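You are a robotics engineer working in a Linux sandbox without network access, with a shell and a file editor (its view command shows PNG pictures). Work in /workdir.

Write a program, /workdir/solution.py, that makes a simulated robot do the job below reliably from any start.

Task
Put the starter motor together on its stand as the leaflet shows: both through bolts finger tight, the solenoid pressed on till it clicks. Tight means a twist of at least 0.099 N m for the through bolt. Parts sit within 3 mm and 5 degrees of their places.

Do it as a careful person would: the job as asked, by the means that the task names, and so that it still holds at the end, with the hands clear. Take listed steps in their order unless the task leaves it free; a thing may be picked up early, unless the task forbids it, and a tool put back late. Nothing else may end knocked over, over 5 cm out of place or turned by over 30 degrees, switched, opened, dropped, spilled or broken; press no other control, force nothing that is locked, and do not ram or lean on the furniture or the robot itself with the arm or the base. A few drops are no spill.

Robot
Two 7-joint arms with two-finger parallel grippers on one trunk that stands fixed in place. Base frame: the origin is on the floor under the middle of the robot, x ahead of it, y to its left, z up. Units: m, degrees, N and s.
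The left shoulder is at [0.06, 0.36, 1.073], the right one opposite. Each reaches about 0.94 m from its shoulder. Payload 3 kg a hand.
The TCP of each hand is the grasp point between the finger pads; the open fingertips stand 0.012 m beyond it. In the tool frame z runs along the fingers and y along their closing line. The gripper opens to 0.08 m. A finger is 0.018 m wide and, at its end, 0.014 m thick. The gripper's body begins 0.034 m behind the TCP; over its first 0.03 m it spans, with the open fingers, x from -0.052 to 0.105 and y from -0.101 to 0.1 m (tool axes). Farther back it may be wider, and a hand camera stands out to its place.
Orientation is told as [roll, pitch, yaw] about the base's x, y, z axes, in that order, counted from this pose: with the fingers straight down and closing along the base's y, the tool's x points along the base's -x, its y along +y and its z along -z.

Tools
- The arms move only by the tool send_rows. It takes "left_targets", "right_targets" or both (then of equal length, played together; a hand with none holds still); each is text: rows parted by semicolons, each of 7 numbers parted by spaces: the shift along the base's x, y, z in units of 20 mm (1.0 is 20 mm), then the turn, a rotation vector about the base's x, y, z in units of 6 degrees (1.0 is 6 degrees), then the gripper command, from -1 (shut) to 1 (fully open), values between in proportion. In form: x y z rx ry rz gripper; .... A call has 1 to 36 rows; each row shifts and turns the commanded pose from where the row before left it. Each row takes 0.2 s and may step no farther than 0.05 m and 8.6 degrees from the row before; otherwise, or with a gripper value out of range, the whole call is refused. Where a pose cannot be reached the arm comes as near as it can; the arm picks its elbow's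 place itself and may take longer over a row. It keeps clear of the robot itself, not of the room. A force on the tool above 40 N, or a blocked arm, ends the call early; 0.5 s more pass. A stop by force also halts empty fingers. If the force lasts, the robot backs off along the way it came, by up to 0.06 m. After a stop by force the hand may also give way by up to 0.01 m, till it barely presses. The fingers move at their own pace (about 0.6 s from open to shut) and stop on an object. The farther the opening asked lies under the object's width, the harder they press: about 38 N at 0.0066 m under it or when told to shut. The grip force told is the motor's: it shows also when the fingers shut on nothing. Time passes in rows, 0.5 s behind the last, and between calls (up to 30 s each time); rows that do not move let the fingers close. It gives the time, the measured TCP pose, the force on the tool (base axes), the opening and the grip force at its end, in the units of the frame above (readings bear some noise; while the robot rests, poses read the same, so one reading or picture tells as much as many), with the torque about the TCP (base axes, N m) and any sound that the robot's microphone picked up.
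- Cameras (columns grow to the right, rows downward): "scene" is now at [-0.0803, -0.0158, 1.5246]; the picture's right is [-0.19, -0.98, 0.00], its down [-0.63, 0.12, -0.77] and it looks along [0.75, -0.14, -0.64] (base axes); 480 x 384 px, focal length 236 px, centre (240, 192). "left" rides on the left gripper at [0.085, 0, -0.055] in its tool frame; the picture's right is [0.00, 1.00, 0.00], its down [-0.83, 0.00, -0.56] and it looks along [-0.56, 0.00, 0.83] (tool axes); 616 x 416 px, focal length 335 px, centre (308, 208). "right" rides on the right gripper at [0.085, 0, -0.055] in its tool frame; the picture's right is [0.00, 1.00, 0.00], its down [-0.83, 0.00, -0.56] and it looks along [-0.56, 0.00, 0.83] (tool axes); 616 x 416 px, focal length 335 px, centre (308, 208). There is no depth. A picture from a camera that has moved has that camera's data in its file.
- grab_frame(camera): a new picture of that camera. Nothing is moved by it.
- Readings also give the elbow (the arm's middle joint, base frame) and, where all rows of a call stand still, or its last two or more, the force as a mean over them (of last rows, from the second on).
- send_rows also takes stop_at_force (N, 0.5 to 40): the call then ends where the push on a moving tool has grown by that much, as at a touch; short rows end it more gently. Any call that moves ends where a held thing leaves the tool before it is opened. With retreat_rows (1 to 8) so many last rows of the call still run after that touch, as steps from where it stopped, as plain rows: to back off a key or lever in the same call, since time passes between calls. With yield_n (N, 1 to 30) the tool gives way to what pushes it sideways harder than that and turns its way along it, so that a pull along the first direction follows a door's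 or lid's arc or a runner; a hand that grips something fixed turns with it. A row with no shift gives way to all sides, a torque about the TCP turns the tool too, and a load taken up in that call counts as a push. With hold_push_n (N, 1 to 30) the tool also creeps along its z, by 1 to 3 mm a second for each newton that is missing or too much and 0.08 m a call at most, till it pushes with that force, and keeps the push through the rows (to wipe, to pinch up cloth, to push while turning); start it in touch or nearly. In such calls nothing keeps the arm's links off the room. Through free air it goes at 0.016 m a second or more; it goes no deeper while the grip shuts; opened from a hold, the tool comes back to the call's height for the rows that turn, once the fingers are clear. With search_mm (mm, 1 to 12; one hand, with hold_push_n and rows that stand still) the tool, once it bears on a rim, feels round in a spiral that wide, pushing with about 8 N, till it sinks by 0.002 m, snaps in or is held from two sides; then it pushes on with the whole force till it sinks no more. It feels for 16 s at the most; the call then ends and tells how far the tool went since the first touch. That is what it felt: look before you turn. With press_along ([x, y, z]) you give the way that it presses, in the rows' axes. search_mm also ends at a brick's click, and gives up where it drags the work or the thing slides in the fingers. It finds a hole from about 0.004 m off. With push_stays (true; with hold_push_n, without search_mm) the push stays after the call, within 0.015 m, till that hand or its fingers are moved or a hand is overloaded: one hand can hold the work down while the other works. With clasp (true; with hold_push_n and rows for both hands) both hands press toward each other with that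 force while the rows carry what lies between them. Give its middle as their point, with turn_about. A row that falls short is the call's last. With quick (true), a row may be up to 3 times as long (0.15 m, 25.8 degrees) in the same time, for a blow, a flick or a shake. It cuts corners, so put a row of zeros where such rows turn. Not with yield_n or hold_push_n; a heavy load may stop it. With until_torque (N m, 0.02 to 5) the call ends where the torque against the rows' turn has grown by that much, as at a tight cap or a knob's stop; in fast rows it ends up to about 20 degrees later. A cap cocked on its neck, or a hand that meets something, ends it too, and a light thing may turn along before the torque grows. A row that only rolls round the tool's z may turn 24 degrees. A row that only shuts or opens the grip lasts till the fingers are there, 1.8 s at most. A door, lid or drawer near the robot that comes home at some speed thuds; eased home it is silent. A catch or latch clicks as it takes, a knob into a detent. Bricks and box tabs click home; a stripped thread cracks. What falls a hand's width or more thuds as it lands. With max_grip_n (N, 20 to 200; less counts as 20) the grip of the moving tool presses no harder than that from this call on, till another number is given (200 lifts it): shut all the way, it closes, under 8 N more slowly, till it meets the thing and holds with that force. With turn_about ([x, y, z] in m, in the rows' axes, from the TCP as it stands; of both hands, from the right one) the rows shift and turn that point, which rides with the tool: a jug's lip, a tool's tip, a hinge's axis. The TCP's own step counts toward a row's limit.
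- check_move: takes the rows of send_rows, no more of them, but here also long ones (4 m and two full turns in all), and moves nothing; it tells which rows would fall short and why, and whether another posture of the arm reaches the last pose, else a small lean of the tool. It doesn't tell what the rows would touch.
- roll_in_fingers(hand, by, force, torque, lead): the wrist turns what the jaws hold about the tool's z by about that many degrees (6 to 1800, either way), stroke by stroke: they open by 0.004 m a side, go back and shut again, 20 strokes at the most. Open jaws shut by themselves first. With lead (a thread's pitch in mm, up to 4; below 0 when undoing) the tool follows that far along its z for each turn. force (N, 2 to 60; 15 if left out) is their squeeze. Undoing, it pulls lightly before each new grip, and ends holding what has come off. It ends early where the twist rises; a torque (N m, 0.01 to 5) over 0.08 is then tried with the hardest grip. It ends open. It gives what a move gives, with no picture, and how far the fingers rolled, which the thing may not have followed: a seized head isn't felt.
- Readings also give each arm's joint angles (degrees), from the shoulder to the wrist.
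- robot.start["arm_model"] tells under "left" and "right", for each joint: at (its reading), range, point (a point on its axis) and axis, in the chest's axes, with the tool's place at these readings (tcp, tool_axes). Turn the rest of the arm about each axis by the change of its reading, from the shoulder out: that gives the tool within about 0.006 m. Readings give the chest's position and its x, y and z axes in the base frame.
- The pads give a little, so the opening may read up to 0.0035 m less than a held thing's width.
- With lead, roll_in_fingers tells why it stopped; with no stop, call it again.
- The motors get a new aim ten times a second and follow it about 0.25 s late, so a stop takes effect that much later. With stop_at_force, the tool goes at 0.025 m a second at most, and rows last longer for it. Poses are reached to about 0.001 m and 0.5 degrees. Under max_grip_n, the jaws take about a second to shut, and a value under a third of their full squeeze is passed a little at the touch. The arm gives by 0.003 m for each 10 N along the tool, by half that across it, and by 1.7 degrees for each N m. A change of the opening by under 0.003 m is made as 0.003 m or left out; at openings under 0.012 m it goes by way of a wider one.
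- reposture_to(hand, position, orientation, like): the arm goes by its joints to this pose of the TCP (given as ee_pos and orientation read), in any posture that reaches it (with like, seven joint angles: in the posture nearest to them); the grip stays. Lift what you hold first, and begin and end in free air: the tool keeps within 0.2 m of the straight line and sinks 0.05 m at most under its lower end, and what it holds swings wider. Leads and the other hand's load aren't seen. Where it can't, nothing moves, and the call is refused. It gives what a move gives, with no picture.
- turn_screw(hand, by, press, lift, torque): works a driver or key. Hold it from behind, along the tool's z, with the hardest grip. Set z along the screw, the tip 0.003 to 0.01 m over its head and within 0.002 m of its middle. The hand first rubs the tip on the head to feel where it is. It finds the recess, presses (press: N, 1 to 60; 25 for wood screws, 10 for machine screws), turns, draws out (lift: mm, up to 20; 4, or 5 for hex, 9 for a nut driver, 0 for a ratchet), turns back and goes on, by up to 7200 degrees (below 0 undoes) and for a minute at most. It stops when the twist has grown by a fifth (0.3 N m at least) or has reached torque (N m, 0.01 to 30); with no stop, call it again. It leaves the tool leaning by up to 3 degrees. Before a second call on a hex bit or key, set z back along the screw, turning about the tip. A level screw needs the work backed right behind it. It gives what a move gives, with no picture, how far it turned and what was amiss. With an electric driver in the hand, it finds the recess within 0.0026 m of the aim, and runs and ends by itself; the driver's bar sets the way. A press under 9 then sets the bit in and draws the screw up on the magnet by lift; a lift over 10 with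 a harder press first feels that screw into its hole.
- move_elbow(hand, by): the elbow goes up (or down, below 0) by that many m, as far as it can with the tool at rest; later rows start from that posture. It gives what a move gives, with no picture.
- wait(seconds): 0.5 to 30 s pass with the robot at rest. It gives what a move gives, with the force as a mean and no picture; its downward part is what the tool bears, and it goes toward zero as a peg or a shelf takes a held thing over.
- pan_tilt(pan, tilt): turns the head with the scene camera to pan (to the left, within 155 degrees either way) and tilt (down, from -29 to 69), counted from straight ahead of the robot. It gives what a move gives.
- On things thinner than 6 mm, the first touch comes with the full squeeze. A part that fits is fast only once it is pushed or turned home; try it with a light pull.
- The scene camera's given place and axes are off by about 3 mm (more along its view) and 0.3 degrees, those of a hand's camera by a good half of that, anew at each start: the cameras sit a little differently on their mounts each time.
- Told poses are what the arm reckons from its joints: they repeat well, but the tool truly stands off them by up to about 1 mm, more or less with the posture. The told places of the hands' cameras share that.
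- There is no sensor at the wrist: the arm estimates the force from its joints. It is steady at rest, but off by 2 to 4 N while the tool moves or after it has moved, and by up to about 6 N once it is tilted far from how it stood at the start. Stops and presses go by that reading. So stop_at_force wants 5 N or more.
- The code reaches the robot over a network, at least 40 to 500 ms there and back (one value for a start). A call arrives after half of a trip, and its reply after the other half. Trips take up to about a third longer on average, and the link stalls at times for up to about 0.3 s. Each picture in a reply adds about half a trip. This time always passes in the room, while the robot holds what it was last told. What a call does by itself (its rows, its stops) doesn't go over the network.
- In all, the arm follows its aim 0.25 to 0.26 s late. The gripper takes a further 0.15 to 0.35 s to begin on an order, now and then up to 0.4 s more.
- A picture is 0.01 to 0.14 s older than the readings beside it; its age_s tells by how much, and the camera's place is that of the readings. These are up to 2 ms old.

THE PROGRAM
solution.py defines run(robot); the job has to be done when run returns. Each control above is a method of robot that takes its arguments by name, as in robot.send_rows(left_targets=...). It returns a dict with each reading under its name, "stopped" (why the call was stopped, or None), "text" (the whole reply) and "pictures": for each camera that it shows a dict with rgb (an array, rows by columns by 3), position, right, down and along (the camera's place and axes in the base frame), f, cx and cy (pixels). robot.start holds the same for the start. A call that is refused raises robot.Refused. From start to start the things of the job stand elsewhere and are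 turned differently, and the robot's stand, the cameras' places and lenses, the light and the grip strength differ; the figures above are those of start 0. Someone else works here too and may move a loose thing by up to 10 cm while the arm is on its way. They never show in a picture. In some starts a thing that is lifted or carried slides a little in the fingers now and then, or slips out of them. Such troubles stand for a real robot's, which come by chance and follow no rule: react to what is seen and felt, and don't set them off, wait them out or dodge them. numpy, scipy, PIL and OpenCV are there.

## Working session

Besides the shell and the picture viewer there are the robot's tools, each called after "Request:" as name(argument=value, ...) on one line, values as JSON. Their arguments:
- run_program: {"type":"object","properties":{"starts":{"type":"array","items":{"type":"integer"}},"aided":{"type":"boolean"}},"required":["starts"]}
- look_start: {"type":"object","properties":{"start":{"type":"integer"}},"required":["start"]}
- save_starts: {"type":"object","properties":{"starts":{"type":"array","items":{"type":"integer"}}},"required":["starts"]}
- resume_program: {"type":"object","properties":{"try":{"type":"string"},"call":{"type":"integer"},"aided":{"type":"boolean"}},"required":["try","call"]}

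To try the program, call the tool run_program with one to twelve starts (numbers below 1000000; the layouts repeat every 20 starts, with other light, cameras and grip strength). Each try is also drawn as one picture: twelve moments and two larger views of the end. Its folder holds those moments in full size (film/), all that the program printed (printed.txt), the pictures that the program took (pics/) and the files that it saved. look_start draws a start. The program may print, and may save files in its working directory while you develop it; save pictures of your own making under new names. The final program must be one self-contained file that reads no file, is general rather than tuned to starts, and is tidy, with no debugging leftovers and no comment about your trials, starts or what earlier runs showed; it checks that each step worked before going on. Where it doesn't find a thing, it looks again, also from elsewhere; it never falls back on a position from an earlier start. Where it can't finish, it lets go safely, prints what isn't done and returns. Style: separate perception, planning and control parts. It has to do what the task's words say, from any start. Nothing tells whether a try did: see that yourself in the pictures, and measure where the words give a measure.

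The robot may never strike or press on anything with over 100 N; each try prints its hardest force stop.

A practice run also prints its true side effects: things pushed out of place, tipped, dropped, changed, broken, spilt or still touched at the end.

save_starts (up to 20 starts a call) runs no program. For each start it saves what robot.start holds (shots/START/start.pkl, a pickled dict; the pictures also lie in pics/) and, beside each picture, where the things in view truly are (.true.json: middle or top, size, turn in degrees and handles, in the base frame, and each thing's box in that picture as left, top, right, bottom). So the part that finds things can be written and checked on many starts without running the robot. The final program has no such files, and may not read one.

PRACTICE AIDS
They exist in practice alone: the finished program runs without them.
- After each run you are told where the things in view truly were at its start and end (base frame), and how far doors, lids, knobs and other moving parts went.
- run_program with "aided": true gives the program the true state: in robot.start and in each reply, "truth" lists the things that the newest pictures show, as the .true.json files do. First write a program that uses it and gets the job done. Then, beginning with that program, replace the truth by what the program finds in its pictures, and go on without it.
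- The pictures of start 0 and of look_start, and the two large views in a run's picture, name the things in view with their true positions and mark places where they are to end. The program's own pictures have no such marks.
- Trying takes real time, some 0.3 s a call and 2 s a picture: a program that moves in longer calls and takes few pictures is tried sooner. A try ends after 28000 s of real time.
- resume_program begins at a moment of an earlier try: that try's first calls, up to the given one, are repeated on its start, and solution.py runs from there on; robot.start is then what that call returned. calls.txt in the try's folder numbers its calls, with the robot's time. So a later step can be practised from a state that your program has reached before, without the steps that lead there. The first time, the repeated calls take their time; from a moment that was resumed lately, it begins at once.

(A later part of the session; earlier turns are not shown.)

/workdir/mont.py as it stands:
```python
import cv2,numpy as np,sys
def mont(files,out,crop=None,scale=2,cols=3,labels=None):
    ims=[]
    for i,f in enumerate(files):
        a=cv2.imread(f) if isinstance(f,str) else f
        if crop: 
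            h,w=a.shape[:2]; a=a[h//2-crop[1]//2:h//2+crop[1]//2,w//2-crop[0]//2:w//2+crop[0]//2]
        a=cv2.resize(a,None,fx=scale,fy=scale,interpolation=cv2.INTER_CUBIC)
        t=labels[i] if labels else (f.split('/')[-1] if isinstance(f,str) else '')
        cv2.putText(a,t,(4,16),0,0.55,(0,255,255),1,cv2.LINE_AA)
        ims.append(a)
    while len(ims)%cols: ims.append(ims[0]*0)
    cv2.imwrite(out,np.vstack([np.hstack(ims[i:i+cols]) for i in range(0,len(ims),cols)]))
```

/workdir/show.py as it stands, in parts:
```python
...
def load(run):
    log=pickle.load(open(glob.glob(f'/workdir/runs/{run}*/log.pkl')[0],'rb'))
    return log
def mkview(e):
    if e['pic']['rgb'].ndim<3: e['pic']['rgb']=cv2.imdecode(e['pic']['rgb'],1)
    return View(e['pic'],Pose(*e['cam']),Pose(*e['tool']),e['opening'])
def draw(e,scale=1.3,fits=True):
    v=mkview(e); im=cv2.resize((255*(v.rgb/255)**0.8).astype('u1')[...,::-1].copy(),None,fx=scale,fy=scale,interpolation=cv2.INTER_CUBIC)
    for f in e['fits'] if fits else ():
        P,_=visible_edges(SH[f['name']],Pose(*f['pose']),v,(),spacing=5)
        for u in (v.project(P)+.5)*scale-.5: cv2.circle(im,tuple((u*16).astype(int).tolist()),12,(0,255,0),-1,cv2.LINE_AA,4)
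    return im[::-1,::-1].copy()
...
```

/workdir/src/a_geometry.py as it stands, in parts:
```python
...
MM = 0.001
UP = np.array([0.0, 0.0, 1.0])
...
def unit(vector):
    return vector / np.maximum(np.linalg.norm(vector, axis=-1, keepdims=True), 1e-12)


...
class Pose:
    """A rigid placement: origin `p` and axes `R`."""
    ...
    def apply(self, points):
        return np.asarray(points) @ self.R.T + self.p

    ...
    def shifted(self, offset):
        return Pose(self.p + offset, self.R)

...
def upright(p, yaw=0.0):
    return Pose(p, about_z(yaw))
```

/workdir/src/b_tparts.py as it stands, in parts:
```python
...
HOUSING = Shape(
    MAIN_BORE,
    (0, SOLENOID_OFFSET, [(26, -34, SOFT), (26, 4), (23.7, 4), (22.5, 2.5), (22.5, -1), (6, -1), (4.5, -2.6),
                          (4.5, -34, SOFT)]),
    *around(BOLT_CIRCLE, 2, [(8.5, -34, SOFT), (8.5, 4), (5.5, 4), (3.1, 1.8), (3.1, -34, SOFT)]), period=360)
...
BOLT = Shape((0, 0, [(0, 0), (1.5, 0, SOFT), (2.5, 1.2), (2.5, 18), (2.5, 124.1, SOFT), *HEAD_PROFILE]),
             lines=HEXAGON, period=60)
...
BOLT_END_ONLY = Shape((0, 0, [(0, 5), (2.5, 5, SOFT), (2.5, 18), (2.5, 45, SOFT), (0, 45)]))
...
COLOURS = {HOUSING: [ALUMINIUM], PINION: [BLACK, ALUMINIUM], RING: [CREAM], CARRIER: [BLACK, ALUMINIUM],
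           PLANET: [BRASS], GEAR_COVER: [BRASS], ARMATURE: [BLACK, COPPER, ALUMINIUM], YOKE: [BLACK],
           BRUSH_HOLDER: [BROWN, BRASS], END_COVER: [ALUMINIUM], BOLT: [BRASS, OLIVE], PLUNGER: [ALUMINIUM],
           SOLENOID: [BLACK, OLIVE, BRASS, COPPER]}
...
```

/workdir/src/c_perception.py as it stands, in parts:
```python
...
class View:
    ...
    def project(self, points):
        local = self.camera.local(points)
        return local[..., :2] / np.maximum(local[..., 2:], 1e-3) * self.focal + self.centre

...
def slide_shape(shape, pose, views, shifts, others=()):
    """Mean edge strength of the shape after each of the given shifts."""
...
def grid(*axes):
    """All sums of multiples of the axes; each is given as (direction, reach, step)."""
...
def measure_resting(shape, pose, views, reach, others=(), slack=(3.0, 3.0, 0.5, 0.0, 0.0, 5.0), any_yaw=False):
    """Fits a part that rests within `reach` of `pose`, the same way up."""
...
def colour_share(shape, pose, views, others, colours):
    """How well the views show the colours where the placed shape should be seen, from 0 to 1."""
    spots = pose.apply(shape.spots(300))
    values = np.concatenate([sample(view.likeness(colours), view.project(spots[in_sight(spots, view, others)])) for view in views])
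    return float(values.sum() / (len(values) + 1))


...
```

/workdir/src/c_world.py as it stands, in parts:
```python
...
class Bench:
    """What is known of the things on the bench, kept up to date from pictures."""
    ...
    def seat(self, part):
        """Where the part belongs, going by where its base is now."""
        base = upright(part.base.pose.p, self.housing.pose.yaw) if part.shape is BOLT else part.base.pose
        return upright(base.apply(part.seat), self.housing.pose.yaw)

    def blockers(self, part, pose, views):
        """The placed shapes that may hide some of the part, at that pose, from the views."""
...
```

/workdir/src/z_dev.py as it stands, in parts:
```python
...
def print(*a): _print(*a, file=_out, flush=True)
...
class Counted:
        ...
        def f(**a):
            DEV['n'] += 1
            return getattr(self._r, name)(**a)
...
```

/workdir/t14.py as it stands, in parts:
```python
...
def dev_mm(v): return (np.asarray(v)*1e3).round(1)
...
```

```bash
cd /workdir; python3 - <<'E'
exec(open('show.py').read().split("if __name__")[0])
log=load('023_start10')
ims=[]
for i in (63,64,67,126,127):
    im=draw(log[i],4,True); 
    v=mkview(log[i]); c=v.project(np.array([[.778,-.12,.85]]))[0]
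    x,y=int((616-c[0])*4),int((416-c[1])*4)
    ims.append(im[max(y-260,0):y+260,x-260:x+260])
mont(ims,'v/a.png',None,1,3,['63','64','67','126','127'])
E
```

```text
(no output)
```

View /workdir/v/a.png

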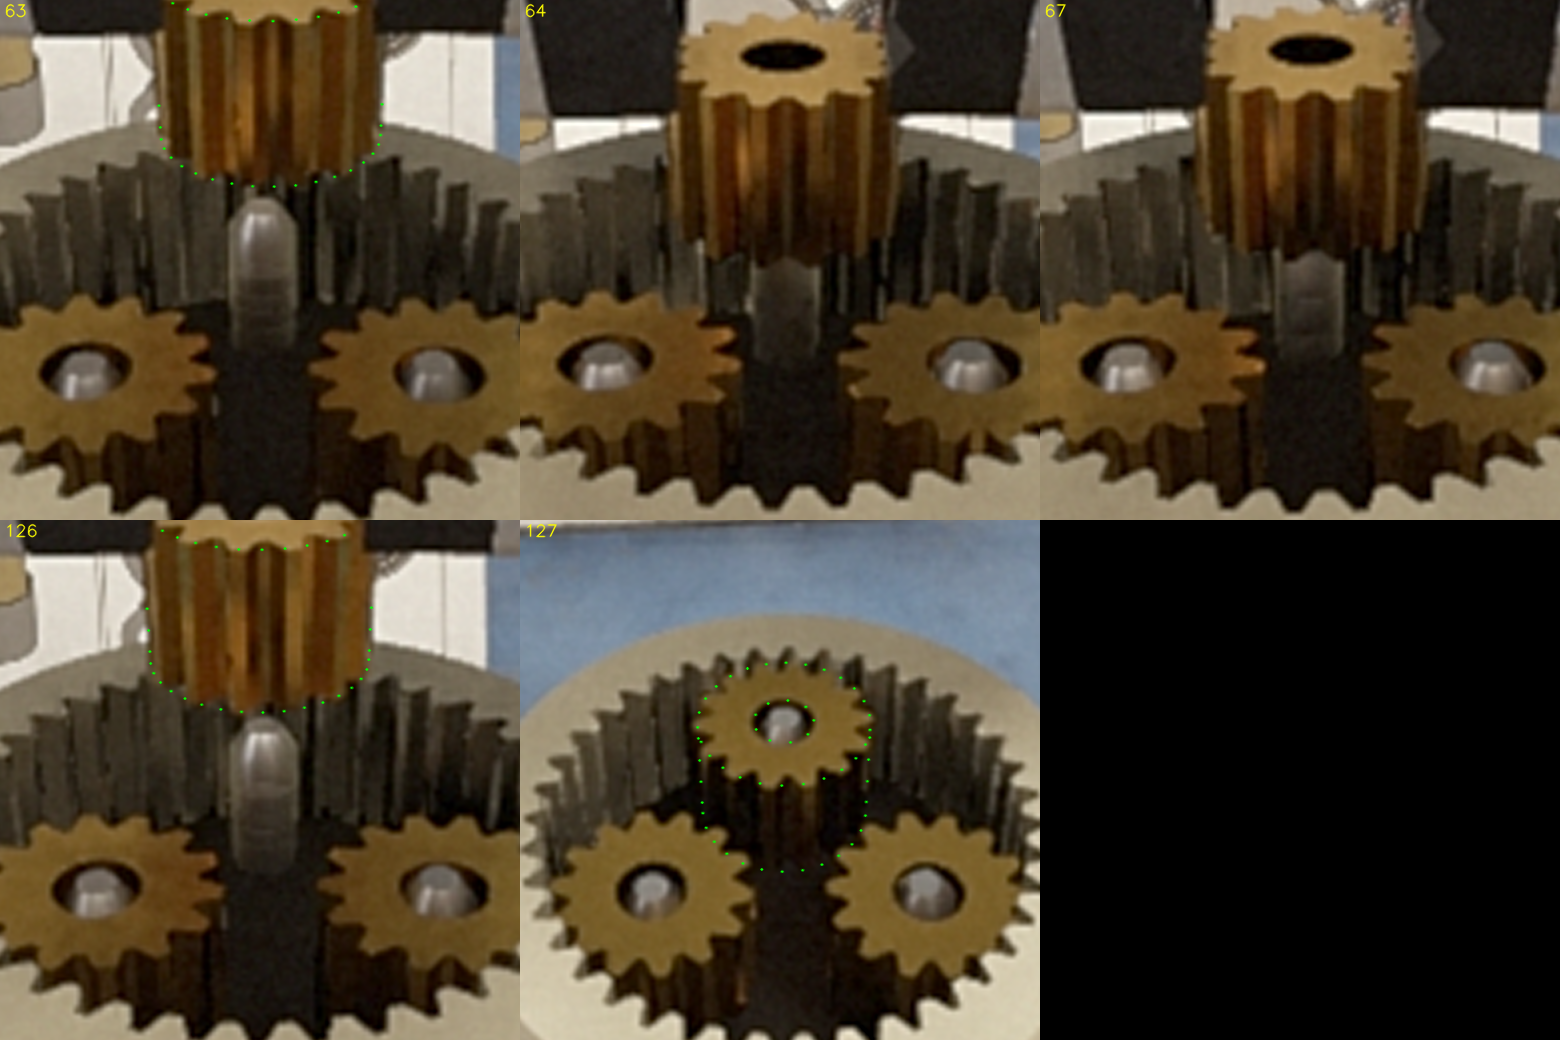

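```bash
cd /workdir; grep -v "^glide\|   check\|  found\|slid?\|      px" runs/023_start13/out.txt | awk '/===== through bolt/{f=1} /===== solenoid/{f=0} f' | cut -c1-170 | head -130; grep -h shank runs/023*/out.txt | tr '\n' ' '
```

```text
===== through bolt 638.5
plan through bolt tilt 3 right pick [ 854.3 -359.2  883.2] [ 0.06  0.   -1.  ] swing -0 w 13.0 place [ 730.1 -119.8  966.9] [ 0.  0. -1.] swing -20 cost 18   real 756
  fit 99 hover through bolt moved [-0.3 -0.7  0.3] [ 0.5  0.3 -5.2] sup 0.74/137 at [ 861.1 -359.   744.7] yaw -1.0
grip [-0.  -0.6  0.6] 13.0 0.0121 31.6 [0.9 1.5 0.7]
   TEXT ['stopped in row 6 (right hand): the held thing left the tool; the commanded pose is now the measured one']
through bolt: it slipped out of the fingers; trying again.
SETBACK at call 343 [('left', array([ 500.2,  450.6, 1049.9]), 0.08), ('right', array([ 853.3, -360.6,  905. ]), 0.0)]
  TRUTH through bolt [0.865, -0.356, 0.812] [0.744, 0.881] yaw -90.0 tilt 6
  TRUTH through bolt [0.863, -0.415, 0.812] [0.745, 0.88] yaw -90.0 tilt 3
===== through bolt 657.6
   likely through bolt [array([ 865.5, -354.9,  812.7]), array([ 892.7, -355.2,  801.5]), array([ 912.6, -356.4,  795.5]), array([526.3, 169.7, 794.2]), array([868.9, -70
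  fit 106 racked through bolt moved [0. 0. 0.] [0. 0. 0.] sup 0.84/149 at [ 859.8 -360.2  745.6] yaw -0.3
plan through bolt tilt 2 right pick [ 867.1 -414.5  885. ] [ 0.17  0.   -0.99] swing 4 w 13.0 place [ 812.1 -119.7  968.5] [ 0.2   0.05 -0.98] swing -3 cost 28   real 824
  fit 110 hover through bolt moved [-0.7 -0.5  0.3] [0.4 0.1 5.1] sup 0.73/155 at [ 860.2 -414.1  744.9] yaw 0.3
grip [0.1 0.1 0.8] 13.0 0.0121 32.4 [1.4 0.1 0.8]
  fit 111 held through bolt moved [-0.5 -0.4  0.7] [-0.1 -0.3  0.3] sup 0.63/184 at [ 812.6 -120.3  969.3] yaw 15.2
  fit 111 base end cover moved [-0.2  0.1  0. ] [-0.   0.   0.1] sup 0.85/183 at [ 770.9 -119.6  923.5] yaw 0.2
  fit 112 held through bolt moved [-0.4 -0.1  0.3] [-0.  -0.1  0.4] sup 0.67/186 at [ 812.8 -120.2  954. ] yaw 15.6
  fit 113 held through bolt moved [-0.4 -0.1  0.3] [ 0.  -0.2  0.3] sup 0.67/186 at [ 811.4 -119.6  953.6] yaw 15.4
down True [-2.  -0.9  1.7] [-4.4 -0.5  1.5] 0.0121
  TRUTH through bolt [0.811, -0.12, 0.896] [0.828, 0.963] yaw -75.0 tilt 0
  fit 115 held through bolt moved [ 1.4  0.8 -1. ] [ 0.3 -0.1  0.6] sup 0.70/183 at [ 813.2 -119.   968.1] yaw 15.5
  fit 115 base end cover moved [ 0.9 -0.4 -0.1] [-0.   0.   1.6] sup 0.83/186 at [ 771.9 -120.1  923.5] yaw 1.8
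  fit 116 held through bolt moved [-0.   0.   0.1] [ 0.  -0.1 -0. ] sup 0.71/183 at [ 813.2 -118.6  954. ] yaw 15.5
  fit 117 held through bolt moved [-0.1 -0.   0.1] [ 0.1 -0.1 -0.2] sup 0.69/183 at [ 813.1 -119.7  953.7] yaw 15.3
  fit 118 held through bolt moved [ 0. -0. -0.] [ 0.  -0.1 -0.2] sup 0.70/183 at [ 812.4 -118.6  952.9] yaw 15.1
down True [-1.3  0.1  0.7] [-5.1 -1.   0. ] 0.0121
  TRUTH through bolt [0.812, -0.12, 0.896] [0.828, 0.963] yaw -75.0 tilt 0
  fit 120 held through bolt moved [ 0.7  0.6 -0.2] [ 0.4 -0.4  0.5] sup 0.69/182 at [ 813.4 -118.1  968.4] yaw 16.1
  fit 120 base end cover moved [-0.  -0.1 -0.1] [-0.   0.   0.8] sup 0.83/191 at [ 771.8 -120.1  923.4] yaw 2.7
  fit 121 held through bolt moved [-0.2 -0.1  0.2] [ 0.1 -0.2 -0.5] sup 0.70/184 at [ 812.7 -117.4  953.7] yaw 15.6
  fit 122 held through bolt moved [-0.2 -0.   0.3] [ 0.1 -0.3  0.1] sup 0.68/184 at [ 813.  -117.5  953.5] yaw 16.2
  fit 123 held through bolt moved [-0.4 -0.1  0.4] [ 0.  -0.2  0. ] sup 0.63/182 at [ 812.8 -117.5  953.9] yaw 16.2
down False [-1.9 -0.4  1.4] [-3.3  1.   0.5] 0.0121
  TRUTH through bolt [0.812, -0.12, 0.896] [0.828, 0.963] yaw -74.0 tilt 0
  fit 125 yaw end cover moved [-1.  -0.3  0.2] [ 0.2 -0.  -2.1] sup 0.75/1123 at [ 770.9 -120.4  923.6] yaw 0.5
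  fit 124 head colour 0.95 through bolt moved [-0.4  0.1  0.7] [ 0.  -0.  15.7] sup 0.85/189 at [ 811.4 -119.5  828.3] yaw 15.7
   shank 0.0 0.72
   shank 4.0 0.54
  TRUTH through bolt [0.811, -0.12, 0.896] [0.828, 0.963] yaw -74.0 tilt 0
through bolt: it is not in its seat; trying again.
SETBACK at call 411 [('left', array([ 499.2,  449.6, 1050. ]), 0.08), ('right', array([ 801.4, -144.2, 1048.8]), 0.0796)]
  TRUTH through bolt [0.865, -0.356, 0.812] [0.744, 0.881] yaw -90.0 tilt 6
  TRUTH through bolt [0.811, -0.12, 0.896] [0.828, 0.963] yaw -74.0 tilt 0
===== through bolt 799.5
plan through bolt tilt 6 right pick [ 871.3 -350.1  885.4] [ 0.13 -0.07 -0.99] swing -0 w 13.0 place [ 729.9 -120.4  968.7] [ 0.21  0.   -0.98] swing -20 cost 29   real 9
  fit 127 hover through bolt moved [-0.2 -0.9  0.2] [0.2 0.1 0.2] sup 0.76/155 at [ 859.4 -360.5  745.8] yaw -0.1
grip [-0.1  0.2  0.4] 13.0 0.0121 32.1 [ 0.2  0.2 -0.1]
  fit 128 held through bolt moved [-0.6  0.4 -0. ] [ 0.4 -0.1  0.1] sup 0.74/186 at [ 730.8 -118.1  969.2] yaw -0.1
  fit 128 base end cover moved [ 0.4  0.2 -0.3] [-0.  0.  0.] sup 0.81/300 at [ 771.2 -120.2  923.3] yaw 0.5
  fit 129 held through bolt moved [ 0.1  0.  -0.1] [-0.  0. -1.] sup 0.75/185 at [ 730.7 -120.   953.1] yaw -1.2
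down True [-0.6  0.5  2.5] [-2.2  0.1 -0.8] 0.0117
  TRUTH through bolt [0.729, -0.12, 0.896] [0.828, 0.963] yaw -89.0 tilt 0
  TRUTH through bolt [0.811, -0.119, 0.896] [0.828, 0.963] yaw -75.0 tilt 0
  fit 131 held through bolt moved [-0.7 -0.1 -1.7] [-0.  -0.2  1.4] sup 0.81/194 at [ 730.3 -119.7  969. ] yaw 1.2
  fit 131 base end cover moved [0.1 0.8 0. ] [-0.  -0.  -0.3] sup 0.81/298 at [ 771.3 -119.3  923.3] yaw 0.2
  fit 132 held through bolt moved [-0.  -0.   0.1] [-0.  -0.1  0.3] sup 0.73/194 at [ 731.2 -119.2  954.3] yaw 1.5
  fit 133 held through bolt moved [-0.  -0.   0.1] [ 0.  -0.1  0.1] sup 0.74/193 at [ 731.1 -119.1  954.2] yaw 1.1
  fit 134 held through bolt moved [-0.1 -0.   0.1] [ 0.  -0.1 -0.2] sup 0.70/195 at [ 730.2 -119.   953.3] yaw 0.9
down True [-0.7 -0.3  0.6] [ 0.2  0.1 -0.2] 0.0117
  TRUTH through bolt [0.729, -0.12, 0.896] [0.828, 0.963] yaw -90.0 tilt 0
  TRUTH through bolt [0.811, -0.119, 0.896] [0.828, 0.963] yaw -75.0 tilt 0
  fit 136 held through bolt moved [ 0.   0.2 -0.3] [ 0.1 -0.1  0. ] sup 0.67/196 at [ 730.3 -119.1  968.7] yaw 1.3
  fit 136 base end cover moved [-0.3  0.7  0. ] [-0.  -0.  -0.3] sup 0.83/308 at [ 771.  -118.7  923.4] yaw -0.1
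  fit 137 held through bolt moved [-0.3 -0.   0.2] [-0.  -0.1 -0. ] sup 0.73/196 at [ 729.8 -118.   953.8] yaw 1.3
  fit 138 held through bolt moved [-0.2 -0.   0.1] [ 0.  -0.2 -0.1] sup 0.72/196 at [ 729.8 -117.9  953.8] yaw 1.3
  fit 139 held through bolt moved [-0.1 -0.   0.2] [ 0.  -0.2 -0.3] sup 0.69/197 at [ 730.  -117.9  952.6] yaw 1.0
down True [-0.2 -1.1  1.3] [-0.2 -2.3  1. ] 0.0117
  TRUTH through bolt [0.729, -0.12, 0.896] [0.828, 0.963] yaw -89.0 tilt 0
  TRUTH through bolt [0.811, -0.119, 0.896] [0.828, 0.963] yaw -75.0 tilt 0
through bolt: it does not go into its seat; trying again.
SETBACK at call 448 [('left', array([ 499.2,  449.6, 1050.1]), 0.08), ('right', array([ 733.2, -118.5, 1112.3]), 0.0117)]
  TRUTH through bolt [0.729, -0.119, 1.034] [0.966, 1.101] yaw -89.0 tilt 1
  TRUTH through bolt [0.811, -0.119, 0.896] [0.828, 0.963] yaw -75.0 tilt 0
put down [ 2.2  0.9 18.5] [1.1 1.8 0.3]
===== through bolt 897.1
   likely through bolt [array([ 858.1, -355.3,  812.6]), array([819. , -46.9, 874.7]), array([ 529.3, -213.1,  761.4]), array([528.7, 173.1, 794.1]), array([528.7, 118.5,
  fit 147 racked through bolt moved [0. 0. 0.] [0. 0. 0.] sup 0.72/128 at [ 860.5 -360.1  745.4] yaw 2.7
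plan through bolt tilt 4 right pick [ 854.9 -350.8  884.8] [ 0.14 -0.07 -0.99] swing -0 w 13.0 place [ 730.  -118.7  967.6] [ 0.1   0.   -0.99] swing -20 cost 18   real 1
  fit 151 hover through bolt moved [-0.3 -0.4  0. ] [ 0.1 -0.3 -2.2] sup 0.82/145 at [ 860.6 -360.4  745.4] yaw 0.4
grip [ 0.5  0.1 -0.1] 13.0 0.0121 32.0 [1.7 0.5 0.1]
  fit 152 held through bolt moved [-0.4 -0.1  0. ] [-0.2  0.   0.6] sup 0.72/163 at [ 729.6 -118.3  969.5] yaw 0.9
  fit 152 base end cover moved [-0.4  0.1  0. ] [-0.  -0.   0.4] sup 0.84/298 at [ 770.7 -118.6  923.4] yaw 0.2
  fit 153 held through bolt moved [-0.  0. -0.] [0. 0. 0.] sup 0.73/163 at [ 729.4 -117.6  953.5] yaw 0.9
  fit 154 held through bolt moved [-0. -0.  0.] [-0.   0.  -0.1] sup 0.72/163 at [ 730.3 -118.8  952.9] yaw 0.8
down True [-0.7 -0.8  0.9] [-1.5  0.   0.1] 0.0121
  TRUTH through bolt [0.729, -0.119, 0.896] [0.828, 0.963] yaw -90.0 tilt 0
  TRUTH through bolt [0.811, -0.119, 0.896] [0.828, 0.963] yaw -75.0 tilt 0
  fit 156 held through bolt moved [-0.4  0.3  0.8] [ 0.2 -0.8  0.2] sup 0.75/165 at [ 730.2 -118.4  970.5] yaw 1.0
  fit 156 base end cover moved [ 0.6 -0.2 -0. ] [-0.   0.  -0.6] sup 0.83/296 at [ 771.3 -118.8  923.3] yaw -0.4
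  fit 157 held through bolt moved [-0.3  0.1  0.2] [ 0.  -0.1  0.1] sup 0.77/166 at [ 730.8 -117.8  953.2] yaw 1.1
  fit 158 held through bolt moved [-0.1  0.   0.2] [ 0.  -0.2  0. ] sup 0.76/166 at [ 731.  -117.6  953.4] yaw 1.1
  fit 159 held through bolt moved [-0.4 -0.   0.5] [-0.1 -0.2  0.3] sup 0.75/165 at [ 730.4 -118.7  953.6] yaw 0.9
down True [-1.1  1.1  3.8] [0.9 1.2 0.1] 0.0121
  TRUTH through bolt [0.729, -0.118, 0.897] [0.83, 0.965] yaw -90.0 tilt 2
  TRUTH through bolt [0.811, -0.119, 0.896] [0.828, 0.963] yaw -75.0 tilt 0
  fit 161 held through bolt moved [-0.3 -0.  -0.9] [ 0.   1.3 -0.7] sup 0.83/168 at [ 728.6 -119.2  967.9] yaw 0.2
  fit 161 base end cover moved [-0.3  0.1  0.1] [ 0.  -0.   0.8] sup 0.85/302 at [ 771.  -118.6  923.5] yaw 0.4
  fit 162 held through bolt moved [ 0.4  0.1 -0.3] [0.  0.  0.5] sup 0.83/168 at [ 730.  -118.6  951.5] yaw 0.7
  fit 163 held through bolt moved [ 0.  -0.1 -0.1] [-0.   0.  -0.1] sup 0.85/168 at [ 730.  -117.6  952.5] yaw 0.1
  fit 164 held through bolt moved [ 0.  0. -0.] [-0.   0.  -0.1] sup 0.84/168 at [ 730.1 -117.6  952.5] yaw 0.0
down True [-1.3 -0.7  0.8] [-3.7 -1.7 -0.1] 0.0121
  TRUTH through bolt [0.729, -0.119, 0.896] [0.828, 0.963] yaw -90.0 tilt 0
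  TRUTH through bolt [0.811, -0.119, 0.896] [0.828, 0.963] yaw -75.0 tilt 0
through bolt: it does not go into its seat; trying again.
SETBACK at call 514 [('left', array([ 499.8,  448.8, 1050.1]), 0.08), ('right', array([ 731.5, -118.8, 1109.4]), 0.0121)]
  TRUTH through bolt [0.731, -0.119, 1.037] [0.969, 1.105] yaw -90.0 tilt 0
  TRUTH through bolt [0.811, -0.119, 0.896] [0.828, 0.963] yaw -75.0 tilt 0
put down [-0.2  1.2 15.5] [0.8 1.6 0.4]
===== through bolt 1046.2
   likely through bolt [array([ 854.7, -363.3,  812.7]), array([ 916.9, -371.9,  767.8]), array([526.1, 167.6, 794.4]), array([ 529.7, -197. ,  765.7]), array([ 886.2, -3
  fit 172 racked through bolt moved [0. 0. 0.] [0. 0. 0.] sup 0.88/135 at [ 860.2 -356.4  745.8] yaw -0.3
plan through bolt tilt 7 right pick [ 848.4 -368.8  883.7] [ 0.08  0.09 -0.99] swing 1 w 13.0 place [ 730.  -118.7  966.9] [ 0.  0. -1.] swing -20 cost 11   real 1468
  fit 176 hover through bolt moved [-0.2 -0.4 -0. ] [-0.9 -0.6  0.9] sup 0.77/134 at [ 861.1 -358.5  745.7] yaw 0.6
grip [ 0.9 -0.2  0.7] 13.0 0.0121 32.1 [0.5 1.5 0.6]
  fit 177 held through bolt moved [ 0.6 -0.3 -1. ] [-0.1  0.2  0.6] sup 0.85/151 at [ 730.3 -118.8  967.9] yaw 0.5
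  fit 177 base end cover moved [0.6 0.2 0. ] [ 0.   0.  -0.9] sup 0.87/288 at [ 771.6 -118.4  923.5] yaw -0.6
  fit 178 held through bolt moved [-0.3  0.   0.3] [ 0.  -0.1  0.1] sup 0.82/151 at [ 731.8 -117.5  953.3] yaw 0.6
  fit 179 held through bolt moved [ 0.1 -0.  -0.1] [-0.  0. -0.] sup 0.84/151 at [ 730.7 -117.7  953. ] yaw 0.6
down True [-0.4 -1.   0. ] [ 0.2 -0.9  1.7] 0.0121
  TRUTH through bolt [0.729, -0.119, 0.896] [0.828, 0.963] yaw -90.0 tilt 0
  TRUTH through bolt [0.811, -0.119, 0.896] [0.828, 0.963] yaw -75.0 tilt 0
  fit 181 held through bolt moved [0.1 0.  0. ] [ 0.  -0.4 -0. ] sup 0.75/147 at [ 731.2 -117.9  968.4] yaw 0.5
  fit 181 base end cover moved [-0.1  0.5  0. ] [-0.  -0.  -0.9] sup 0.85/291 at [ 771.5 -117.9  923.5] yaw -1.5
  fit 182 held through bolt moved [-0.3  0.   0.4] [-0.  -0.2  0.1] sup 0.78/147 at [ 731.5 -116.   952.4] yaw 0.7
  fit 183 held through bolt moved [ 0.2 -0.  -0.4] [-0.   0.2 -0.4] sup 0.72/147 at [ 730.3 -117.3  951.8] yaw -0.2
  fit 184 held through bolt moved [-0.3  0.   0.4] [ 0.  -0.2  0.4] sup 0.81/146 at [ 730.2 -117.   953.5] yaw 1.0
down False [-0.6 -1.5  0.3] [-2.3 -3.1  0.6] 0.0121
  TRUTH through bolt [0.729, -0.119, 0.896] [0.828, 0.963] yaw -90.0 tilt 0
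  TRUTH through bolt [0.811, -0.119, 0.896] [0.828, 0.963] yaw -75.0 tilt 0
   shank 1.6 0.64    shank -1.6 0.5    shank 0.8 0.74    shank 3.2 0.61    shank 0.8 0.76    shank 5.2 0.65    shank 0.8 0.75    shank 3.6 0.49    shank 0.4 0.77    shank 0.8 0.5    shank 0.0 0.66    shank 0.4 0.52    shank -0.4 0.72    shank 0.4 0.62    shank 0.4 0.46    shank 0.4 0.39    shank 0.8 0.73    shank -0.4 0.45    shank 0.0 0.72    shank 4.0 0.54    shank 0.4 0.58    shank 1.6 0.46    shank 0.8 0.74    shank 0.0 0.53    shank 1.6 0.55    shank -2.8 0.48    shank 2.0 0.45    shank -2.8 0.46    shank 0.0 0.61    shank 2.0 0.4    shank 0.8 0.74    shank 1.2 0.58 
```

```bash
cd /workdir; python3 show.py 023_start1 123,124,136,137 1.3 616 2>&1 | tail -3; sed -n 295,346p src/c_perception.py
```

```text
def measure_bolt(pose, view, others=()):
    """Fits a bolt whose head lies about where `pose` puts it."""
    head = UP * BOLT_HEAD
    sight = unit((pose.apply(head) - view.camera.p) * [1, 1, 0])
    axes = np.stack([sight, np.cross(UP, sight), UP], -1)
    swings = [pose.turned(rotation(sight * angle), pose.apply(head)) for angle in np.arange(-6, 6.1, 0.25)]
    pose = max(swings, key=lambda option: slide_shape(BOLT, option, [view], np.zeros((1, 3)), others)[0])
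    fit = refine(BOLT, pose, [view], (1.0, 1.0, 0.6, 2.0, 0.01, 3.0), others, axes, pivot=head)
    pose = sight_thread(fit.pose, view)
    if pose is None:
        return fit
    return refine(BOLT, pose, [view], (0.3, 0.3, 0.3, 0.3, 0.1, 1.0), others, axes, pivot=head, spans=(1.5, 1.5))


def centre_brushes(pose, views, others):
    """Turns a brush holder till its brass brush boxes lie where the views show their colour."""
    across = np.linspace(-9 * MM, 9 * MM, 37)
    patch = np.array([[[radius, side, BRUSH_HOLDER.height] for side in across] for radius in MM * np.arange(16.0, 20.6, 1.5)])
    for _ in range(2):
        offsets = []
        for view, turn in product(views, (0.0, 90.0)):
            pair = [pose.apply(patch @ about_z(turn + half)) for half in (0.0, 180.0)]
            if all(in_sight(points.reshape(-1, 3), view, others).all() for points in pair):
                for points in pair:
                    hue = sample(view.tint, view.project(points))[..., 1].mean(0)
                    ground, brass = np.median(hue[np.abs(across) > 7 * MM]), np.median(hue[np.abs(across) < 3 * MM])
                    share = np.clip((ground - hue) / max(ground - brass, 0.03) * 1.6 - 0.3, 0.0, 1.0)
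                    offsets.append(share @ across / max(share.sum(), 1.0))
        pose = pose @ upright((0, 0, 0), np.degrees(np.mean(offsets or [0.0]) / patch[..., 0].mean()))
    return pose


def measure_resting(shape, pose, views, reach, others=(), slack=(3.0, 3.0, 0.5, 0.0, 0.0, 5.0), any_yaw=False):
    """Fits a part that rests within `reach` of `pose`, the same way up."""
    step = 1.3 * min(np.linalg.norm(pose.apply(shape.middle) - view.camera.p) / view.focal for view in views)
    shifts = grid(([1, 0, 0], reach, step), ([0, 1, 0], reach, step))
    pose = pose.shifted(shifts[slide_shape(shape, pose, views, shifts, others).argmax()])
    if shape is BOLT and pose.tilt < STANDING_TILT:
        return measure_bolt(best_yaw(BOLT, pose, views, others), views[-1], others)
    if any_yaw and shape.period:
        pose = refine(shape, pose, views, slack, others, spans=(3.0, 2.0)).pose
        fit = polish(shape, best_yaw(shape, pose, views, others), views, slack, [4 * UP], others)
        return replace(fit, pose=centre_brushes(fit.pose, views, others)) if shape is BRUSH_HOLDER else fit
    return refine(shape, pose, views, slack, others)


def measure_held(part, expected, view):
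    """Fits a part between the fingers; `expected` is its pose in the tool frame, from which it may have slid."""
    shape, pose = part.shape, view.tool @ expected
    closing = view.tool.R[:, 1]
```

View /workdir/v/a.png

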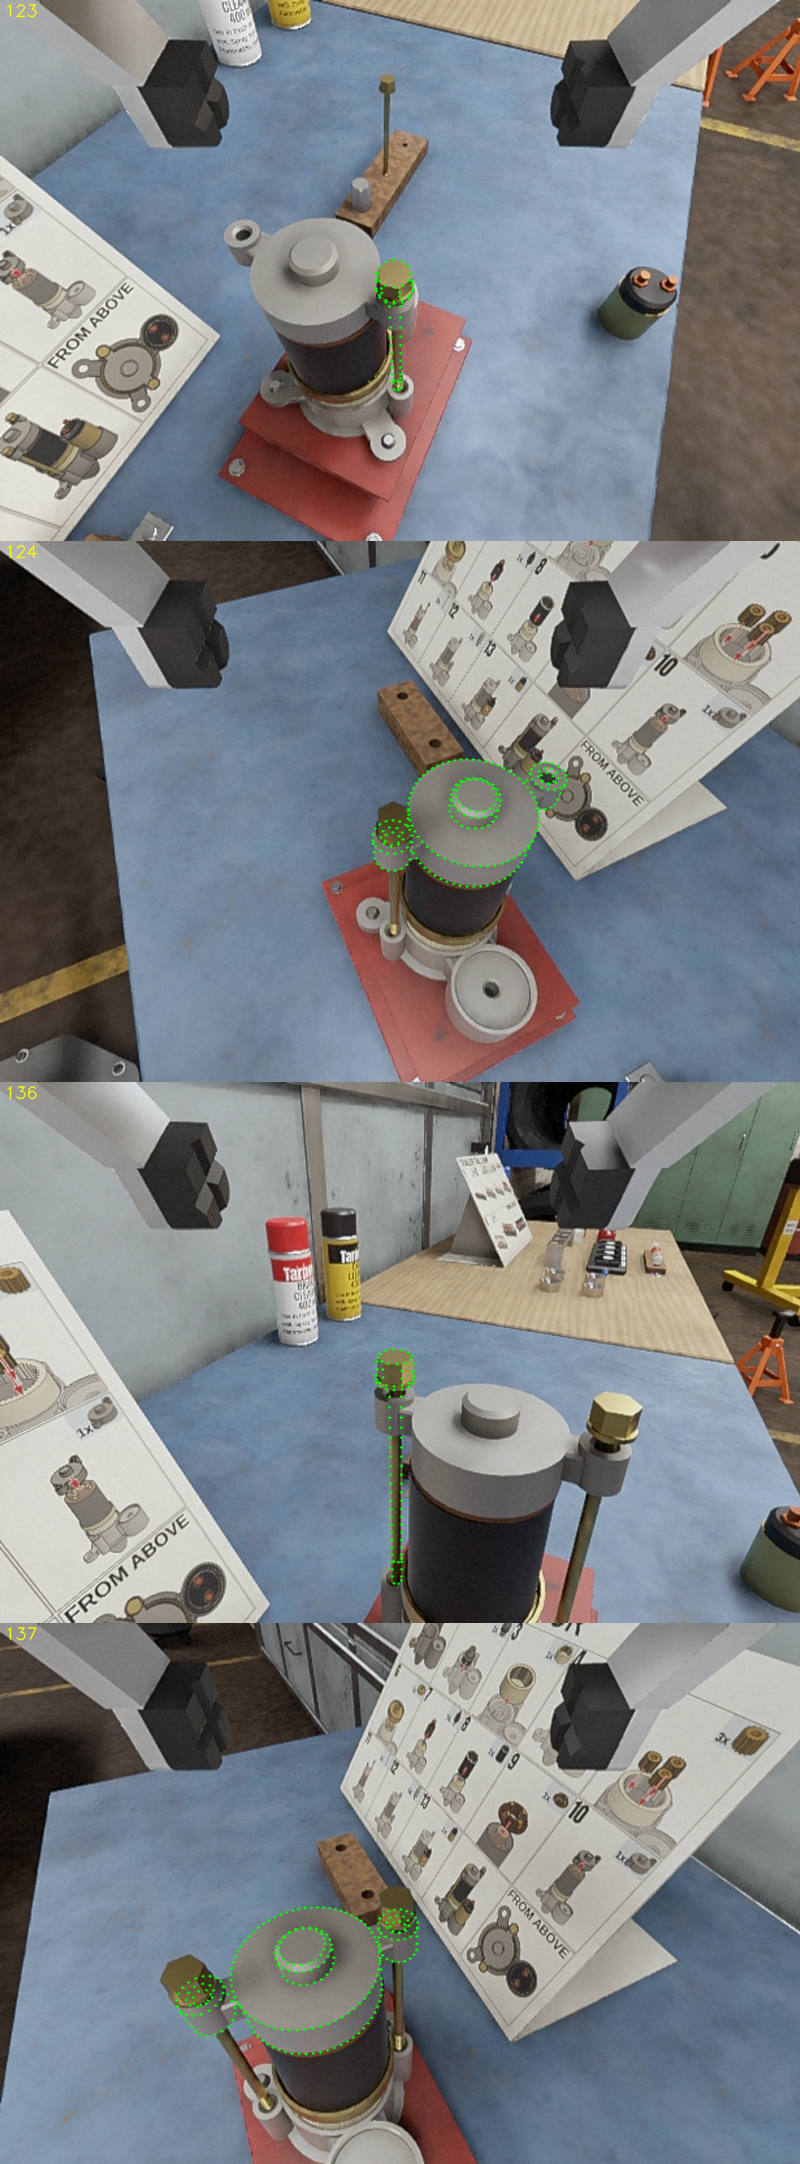

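```bash
cd /workdir; for s in 12 5; do grep -v "^glide\|   check\|  found" runs/023_start$s/out.txt | grep -B9 -A4 "askew" | cut -c1-170; done; grep -h "held planet gear" runs/023*/out.txt | sed 's/.*sup \([0-9.]*\).*/\1/' | sort | uniq -c | tr '\n' ' '; echo; for n in "pinion drive" "ring gear" "planet carrier" "gear cover" armature "field yoke" "brush holder" "end cover" "through bolt" "solenoid plunger" "solenoid moved"; do echo "$n held: $(grep -h "held $n" runs/02[23]*/out.txt | sed 's/.*sup \([0-9.]*\).*/\1/' | sort | head -4 | tr '\n' ' ') hover: $(grep -h "hover $n" runs/02[23]*/out.txt | sed 's/.*sup \([0-9.]*\).*/\1/' | sort | head -4 | tr '\n' ' ')"; done
```

```text
  TRUTH planet gear [0.785, -0.121, 0.842] [0.836, 0.849] yaw -80.0 tilt 0
  TRUTH planet gear [0.764, -0.108, 0.842] [0.836, 0.849] yaw -144.0 tilt 0
===== planet gear 388.9
plan planet gear tilt 0 right pick [ 662.4 -198.4  762. ] [ 0.1   0.03 -0.99] swing -0 w 17.0 place [ 761.8 -132.1  866.4] [ 0.08  0.06 -0.99] swing 19 cost 122   real 46
  fit 49 hover planet gear moved [-1.  -0.1 -0. ] [ 0. -0.  0.] sup 0.47/110 at [ 661.4 -198.4  741.1] yaw -0.0
grip [ 0.4 -0.1  0.4] 17.0 0.0151 27.6 [1.  0.7 2. ]
   slid? 0.38 0.52 [ 1.8  1.4 -1.1] [-1.4  1.7 -0. ]
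      px 1.7 0.8
  fit 50 held planet gear moved [ 0.2 -0.2 -0. ] [-0.3  0.3  0. ] sup 0.38/103 at [ 762.2 -133.1  890.3] yaw 22.1
planet gear: it sits askew in the fingers; trying again.
SETBACK at call 168 [('left', array([ 499.5,  450.5, 1051. ]), 0.0801), ('right', array([ 762.4, -132.8,  911.7]), 0.0151)]
  TRUTH planet gear [0.785, -0.121, 0.842] [0.836, 0.849] yaw -80.0 tilt 0
  TRUTH planet gear [0.763, -0.132, 0.896] [0.889, 0.903] yaw -32.0 tilt 0
  TRUTH planet gear [0.764, -0.108, 0.842] [0.836, 0.849] yaw -144.0 tilt 0
  TRUTH planet carrier [0.769, -0.121, 0.804] [0.759, 0.85] yaw -86.0 tilt 0
SNAP at call 86 real 242
===== planet gear 184.9
plan planet gear tilt 0 right pick [636.9 -73.5 759.7] [ 0.  0. -1.] swing -26 w 17.0 place [ 762.2 -133.4  866. ] [ 0.  0. -1.] swing 42 cost 66   real 253
  fit 28 hover planet gear moved [-0.1  1.   0. ] [-0.  0. -0.] sup 0.61/102 at [636.8 -72.5 739.7] yaw 0.0
grip [-0.1  0.3 -0.5] 17.0 0.015 43.5 [-2.7 -0.4 -1.2]
   slid? 0.34 0.49 [ 0.4  0.6 -0.9] [ 5.  -2.9  0. ]
      px 5.1 2.4
  fit 29 held planet gear moved [-0.3  0.   0.1] [-0.  0. -0.] sup 0.34/84 at [ 762.  -133.8  890.4] yaw 59.7
planet gear: it sits askew in the fingers; trying again.
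SETBACK at call 100 [('left', array([ 499.8,  449. , 1049.6]), 0.0798), ('right', array([ 761.4, -133.5,  909.8]), 0.015)]
  TRUTH planet gear [0.596, -0.063, 0.746] [0.74, 0.753] yaw -80.0 tilt 0
  TRUTH planet gear [0.761, -0.134, 0.897] [0.891, 0.904] yaw -3.0 tilt 0
put down [ 0.7  0.6 -0.4] [-0.7  0.3  1.1]
      1 0.34       2 0.38       1 0.39       2 0.41       1 0.44       2 0.45       2 0.46       3 0.47       1 0.48       6 0.51       2 0.52       3 0.54       3 0.55       1 0.56       2 0.57       3 0.58       2 0.59       6 0.60       1 0.61       6 0.62       5 0.63       4 0.64       2 0.65       1 0.67       1 0.69       1 0.70       2 0.71       1 0.72       1 0.73       2 0.76       1 0.77       1 0.79       1 0.81       1 0.82 
pinion drive held: 0.59 0.59 0.66 0.68  hover: 0.04 0.62 0.63 0.70 
ring gear held: 0.61 0.64 0.64 0.64  hover: 0.06 0.84 0.85 0.86 
planet carrier held: 0.60 0.61 0.63 0.63  hover: 0.69 0.71 0.78 0.78 
gear cover held: 0.52 0.54 0.59 0.60  hover: 0.69 0.70 0.75 0.75 
armature held: 0.53 0.54 0.56 0.56  hover: 0.53 0.59 0.60 0.61 
field yoke held: 0.49 0.54 0.57 0.59  hover: 0.51 0.73 0.76 0.77 
brush holder held: 0.42 0.44 0.45 0.46  hover: 0.66 0.66 0.67 0.68 
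end cover held: 0.54 0.55 0.56 0.57  hover: 0.64 0.76 0.78 0.79 
through bolt held: 0.63 0.63 0.64 0.66  hover: 0.57 0.64 0.65 0.65 
solenoid plunger held: 0.56 0.58 0.58 0.59  hover: 0.48 0.56 0.56 0.57 
solenoid moved held: 0.48 0.48 0.49 0.49  hover: 0.47 0.54 0.57 0.63 
```

```bash
cd /workdir; python3 - <<'E'
exec(open('show.py').read().split("if __name__")[0])
ims=[];lab=[]
for run,ids in (('023_start5',(29,)),('023_start12',(50,)),('023_start1',(40,))):
  log=load(run)
  if run=='023_start1': ids=[i for i,e in enumerate(log) if any(f['tag']=='held' and f['name']=='planet gear' for f in e['fits'])][:1]
  for i in ids:
    im=draw(log[i],5,True); 
    v=mkview(log[i]); c=v.project(Pose(*log[i]['fits'][0]['pose']).apply(UP[None]*.006))[0]
    x,y=int((616-c[0])*5),int((416-c[1])*5)
    ims.append(im[max(y-240,0):y+240,x-240:x+240]); lab.append(str(i))
mont(ims,'v/a.png',None,1,3,lab)
E
```

```text
(no output)
```

View /workdir/v/a.png

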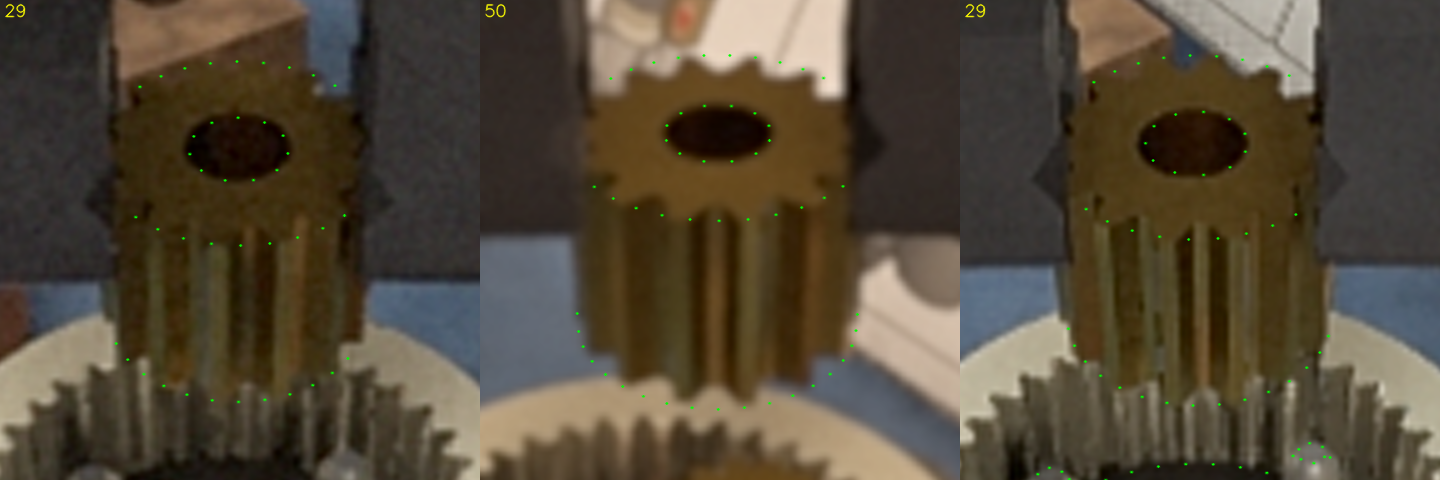

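```bash
cd /workdir; cat dev.py; cat > t15.py <<'E'
exec(open('show.py').read().split("if __name__")[0])
import re
for d in sorted(glob.glob('runs/023_*')):
    run=d.split('/')[1]; log=load(run); S=pickle.load(open(d+'/snaps.pkl','rb'))
    snap=[s for k,s in sorted(S.items())]
    b=Bench()
    s=[s for s in snap if s['parts'][11][1]][0]
    for p,(pose,inst,rack) in zip((b.housing,*b.parts),s['parts']): p.pose,p.installed=pose and Pose(*pose),inst
    print(run,'housing',dev_mm(b.housing.pose.p),round(b.housing.pose.yaw,1))
    for i,e in enumerate(log[:-1]):
        f=[f for f in e['fits'] if f['tag'].startswith('head')]
        if not f or not any(g['tag']=='yaw' for g in log[i+1]['fits']): continue
        head=Pose(*f[0]['pose']); bolt=b.parts[11 if head.p[0]>.77 else 12]; views=[mkview(log[i]),mkview(log[i+1])]
        hole=upright(b.housing.pose.apply([*bolt.seat[:2],0.]))
        others=b.blockers(bolt,hole,views); out=[]
        for v in views:
            side=unit(np.cross(UP,hole.p-v.camera.p)); shifts=grid((side,12*MM,.4*MM))
            col=[colour_share(BOLT_END_ONLY,hole.shifted(s),[v],others,COLOURS[BOLT]) for s in shifts]
            m=slide_shape(BOLT_END_ONLY,hole,[v],shifts,others)*np.sqrt(col); off=shifts[m.argmax()]@side
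            hf=measure_resting(HOUSING,b.housing.pose,[v],5*MM,[o for o in others if o[0] is not HOUSING])
            h2=(hf.pose.apply([*bolt.seat[:2],0.])-hole.p)@side
            out.append('abs %5.1f  rel head %5.1f  rel housing %5.1f (%.2f/%d)'%(off*1e3,(off-(head.apply(UP*.13)-hole.p)@side)*1e3,(off-h2)*1e3,hf.support,hf.points))
        print('  ',i,round(head.p[0],3),' | '.join(out))
E
python3 t15.py
```

```text
import glob,pickle,sys
for f in sorted(glob.glob('/workdir/src/[a-e]_*.py')): exec(compile(open(f).read(),f,'exec'))
from mont import mont
def dev_note(*a): print(*a)
def loadlog(f):
    log,T=pickle.load(open(f,'rb')); M={}
    for side in('left','right'):
        r=[calibrate_mount(e['pic'],e['opening']) for e in log if e['side']==side]
        a=np.array([[*x[0]*1e3,x[1],x[2]] for x in r]); g=a[:,4]<0.3
        M[side]=(np.median(a[g,:3],0)*MM,np.median(a[g,3])); 
        if '-v' in sys.argv: print(side,g.sum(),len(g),np.median(a[g],0).round(2),a[g].std(0).round(2))
    for e in log:
        tool=Pose(*e['tool']); e['view']=View(e['pic'],tool@mounted_camera(*M[e['side']]),tool,e['opening'])
    return log,T
def overlay(view,items,size=200,scale=3,centre=None,others=()):
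    c=view.project(items[0][1].apply(items[0][0].middle)) if centre is None else centre
    M=np.array([[scale,0,-(c[0]-size/2)*scale],[0,scale,-(c[1]-size/2)*scale]])
    im=cv2.warpAffine((255*(view.rgb/255)**0.7).astype('u1')[...,::-1].copy(),M,(int(size*scale),)*2,flags=cv2.INTER_CUBIC)
    for sh,po in items:
        P,_=visible_edges(sh,po,view,others,spacing=4)
        for u in view.project(P)@M[:,:2].T+M[:,2]: cv2.circle(im,tuple((u*16).astype(int).tolist()),14,(0,255,0),-1,cv2.LINE_AA,4)
    return im[::-1,::-1].copy()Traceback (most recent call last):
  File "/workdir/t15.py", line 9, in <module>
    print(run,'housing',dev_mm(b.housing.pose.p),round(b.housing.pose.yaw,1))
                        ^^^^^^
NameError: name 'dev_mm' is not defined
```

```bash
cd /workdir; cat >> dev.py <<'E'

def dev_mm(v): return (np.asarray(v) * 1e3).round(1)
E
python3 t15.py
```

```text
023_start1 housing [ 770.7 -119.8  827.9] -0.0
   123 0.733 abs   1.6  rel head  -1.3  rel housing   1.2 (0.56/198) | abs  -1.6  rel head   0.6  rel housing  -1.4 (0.71/396)
   136 0.812 abs   0.8  rel head   0.5  rel housing   0.4 (0.63/48) | abs   3.2  rel head   3.4  rel housing   3.7 (0.72/301)
   177 0.811 abs   0.8  rel head   0.6  rel housing   0.6 (0.66/48) | abs   5.2  rel head   4.8  rel housing   4.9 (0.74/297)
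   218 0.811 abs   0.8  rel head   0.3  rel housing   0.4 (0.71/50) | abs   3.6  rel head   3.1  rel housing   3.2 (0.75/295)
   259 0.811 abs   0.4  rel head   0.1  rel housing   0.3 (0.60/46) | abs   0.8  rel head  -0.0  rel housing   0.3 (0.77/293)
023_start10 housing [ 771.2 -120.4  827.4] 0.0
   182 0.73 abs   0.0  rel head   0.5  rel housing   0.1 (0.57/191) | abs   0.4  rel head   0.3  rel housing   0.1 (0.68/416)
   195 0.812 abs  -0.4  rel head   0.2  rel housing   0.1 (0.73/43) | abs   0.4  rel head   0.2  rel housing   0.1 (0.68/299)
023_start12 housing [ 769.9 -120.1  827.1] -0.2
   104 0.729 abs   0.4  rel head   0.2  rel housing   0.1 (0.49/191) | abs   0.4  rel head   0.3  rel housing   0.1 (0.57/417)
   112 0.811 abs   0.8  rel head   0.5  rel housing   0.7 (0.50/56) | abs  -0.4  rel head   0.1  rel housing  -0.2 (0.57/288)
023_start13 housing [ 770.4 -119.7  826.8] 0.1
   124 0.811 abs   0.0  rel head  -0.0  rel housing  -0.1 (0.63/51) | abs   4.0  rel head   4.0  rel housing   3.7 (0.82/284)
   185 0.729 abs   0.4  rel head   0.0  rel housing  -0.3 (0.57/196) | abs   1.6  rel head   1.2  rel housing   0.9 (0.82/381)
   226 0.811 abs   0.8  rel head   0.6  rel housing   0.4 (0.68/53) | abs   0.0  rel head  -0.2  rel housing  -0.5 (0.79/267)
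023_start5 housing [ 767.3 -120.6  826.8] 2.3
   99 0.811 abs   1.6  rel head   0.1  rel housing  -1.3 (0.45/138) | abs  -2.8  rel head   0.3  rel housing   0.4 (0.76/295)
   107 0.73 abs   2.0  rel head  -1.1  rel housing  -0.4 (0.40/117) | abs  -2.8  rel head   1.0  rel housing  -2.7 (0.59/410)
023_start8 housing [ 770.6 -120.4  826.9] 0.2
   135 0.729 abs   0.0  rel head  -0.2  rel housing   0.0 (0.51/217) | abs   2.0  rel head   0.8  rel housing   0.8 (0.65/403)
   143 0.811 abs   0.8  rel head   0.3  rel housing   0.4 (0.59/55) | abs   1.2  rel head   0.6  rel housing   0.5 (0.65/292)
```

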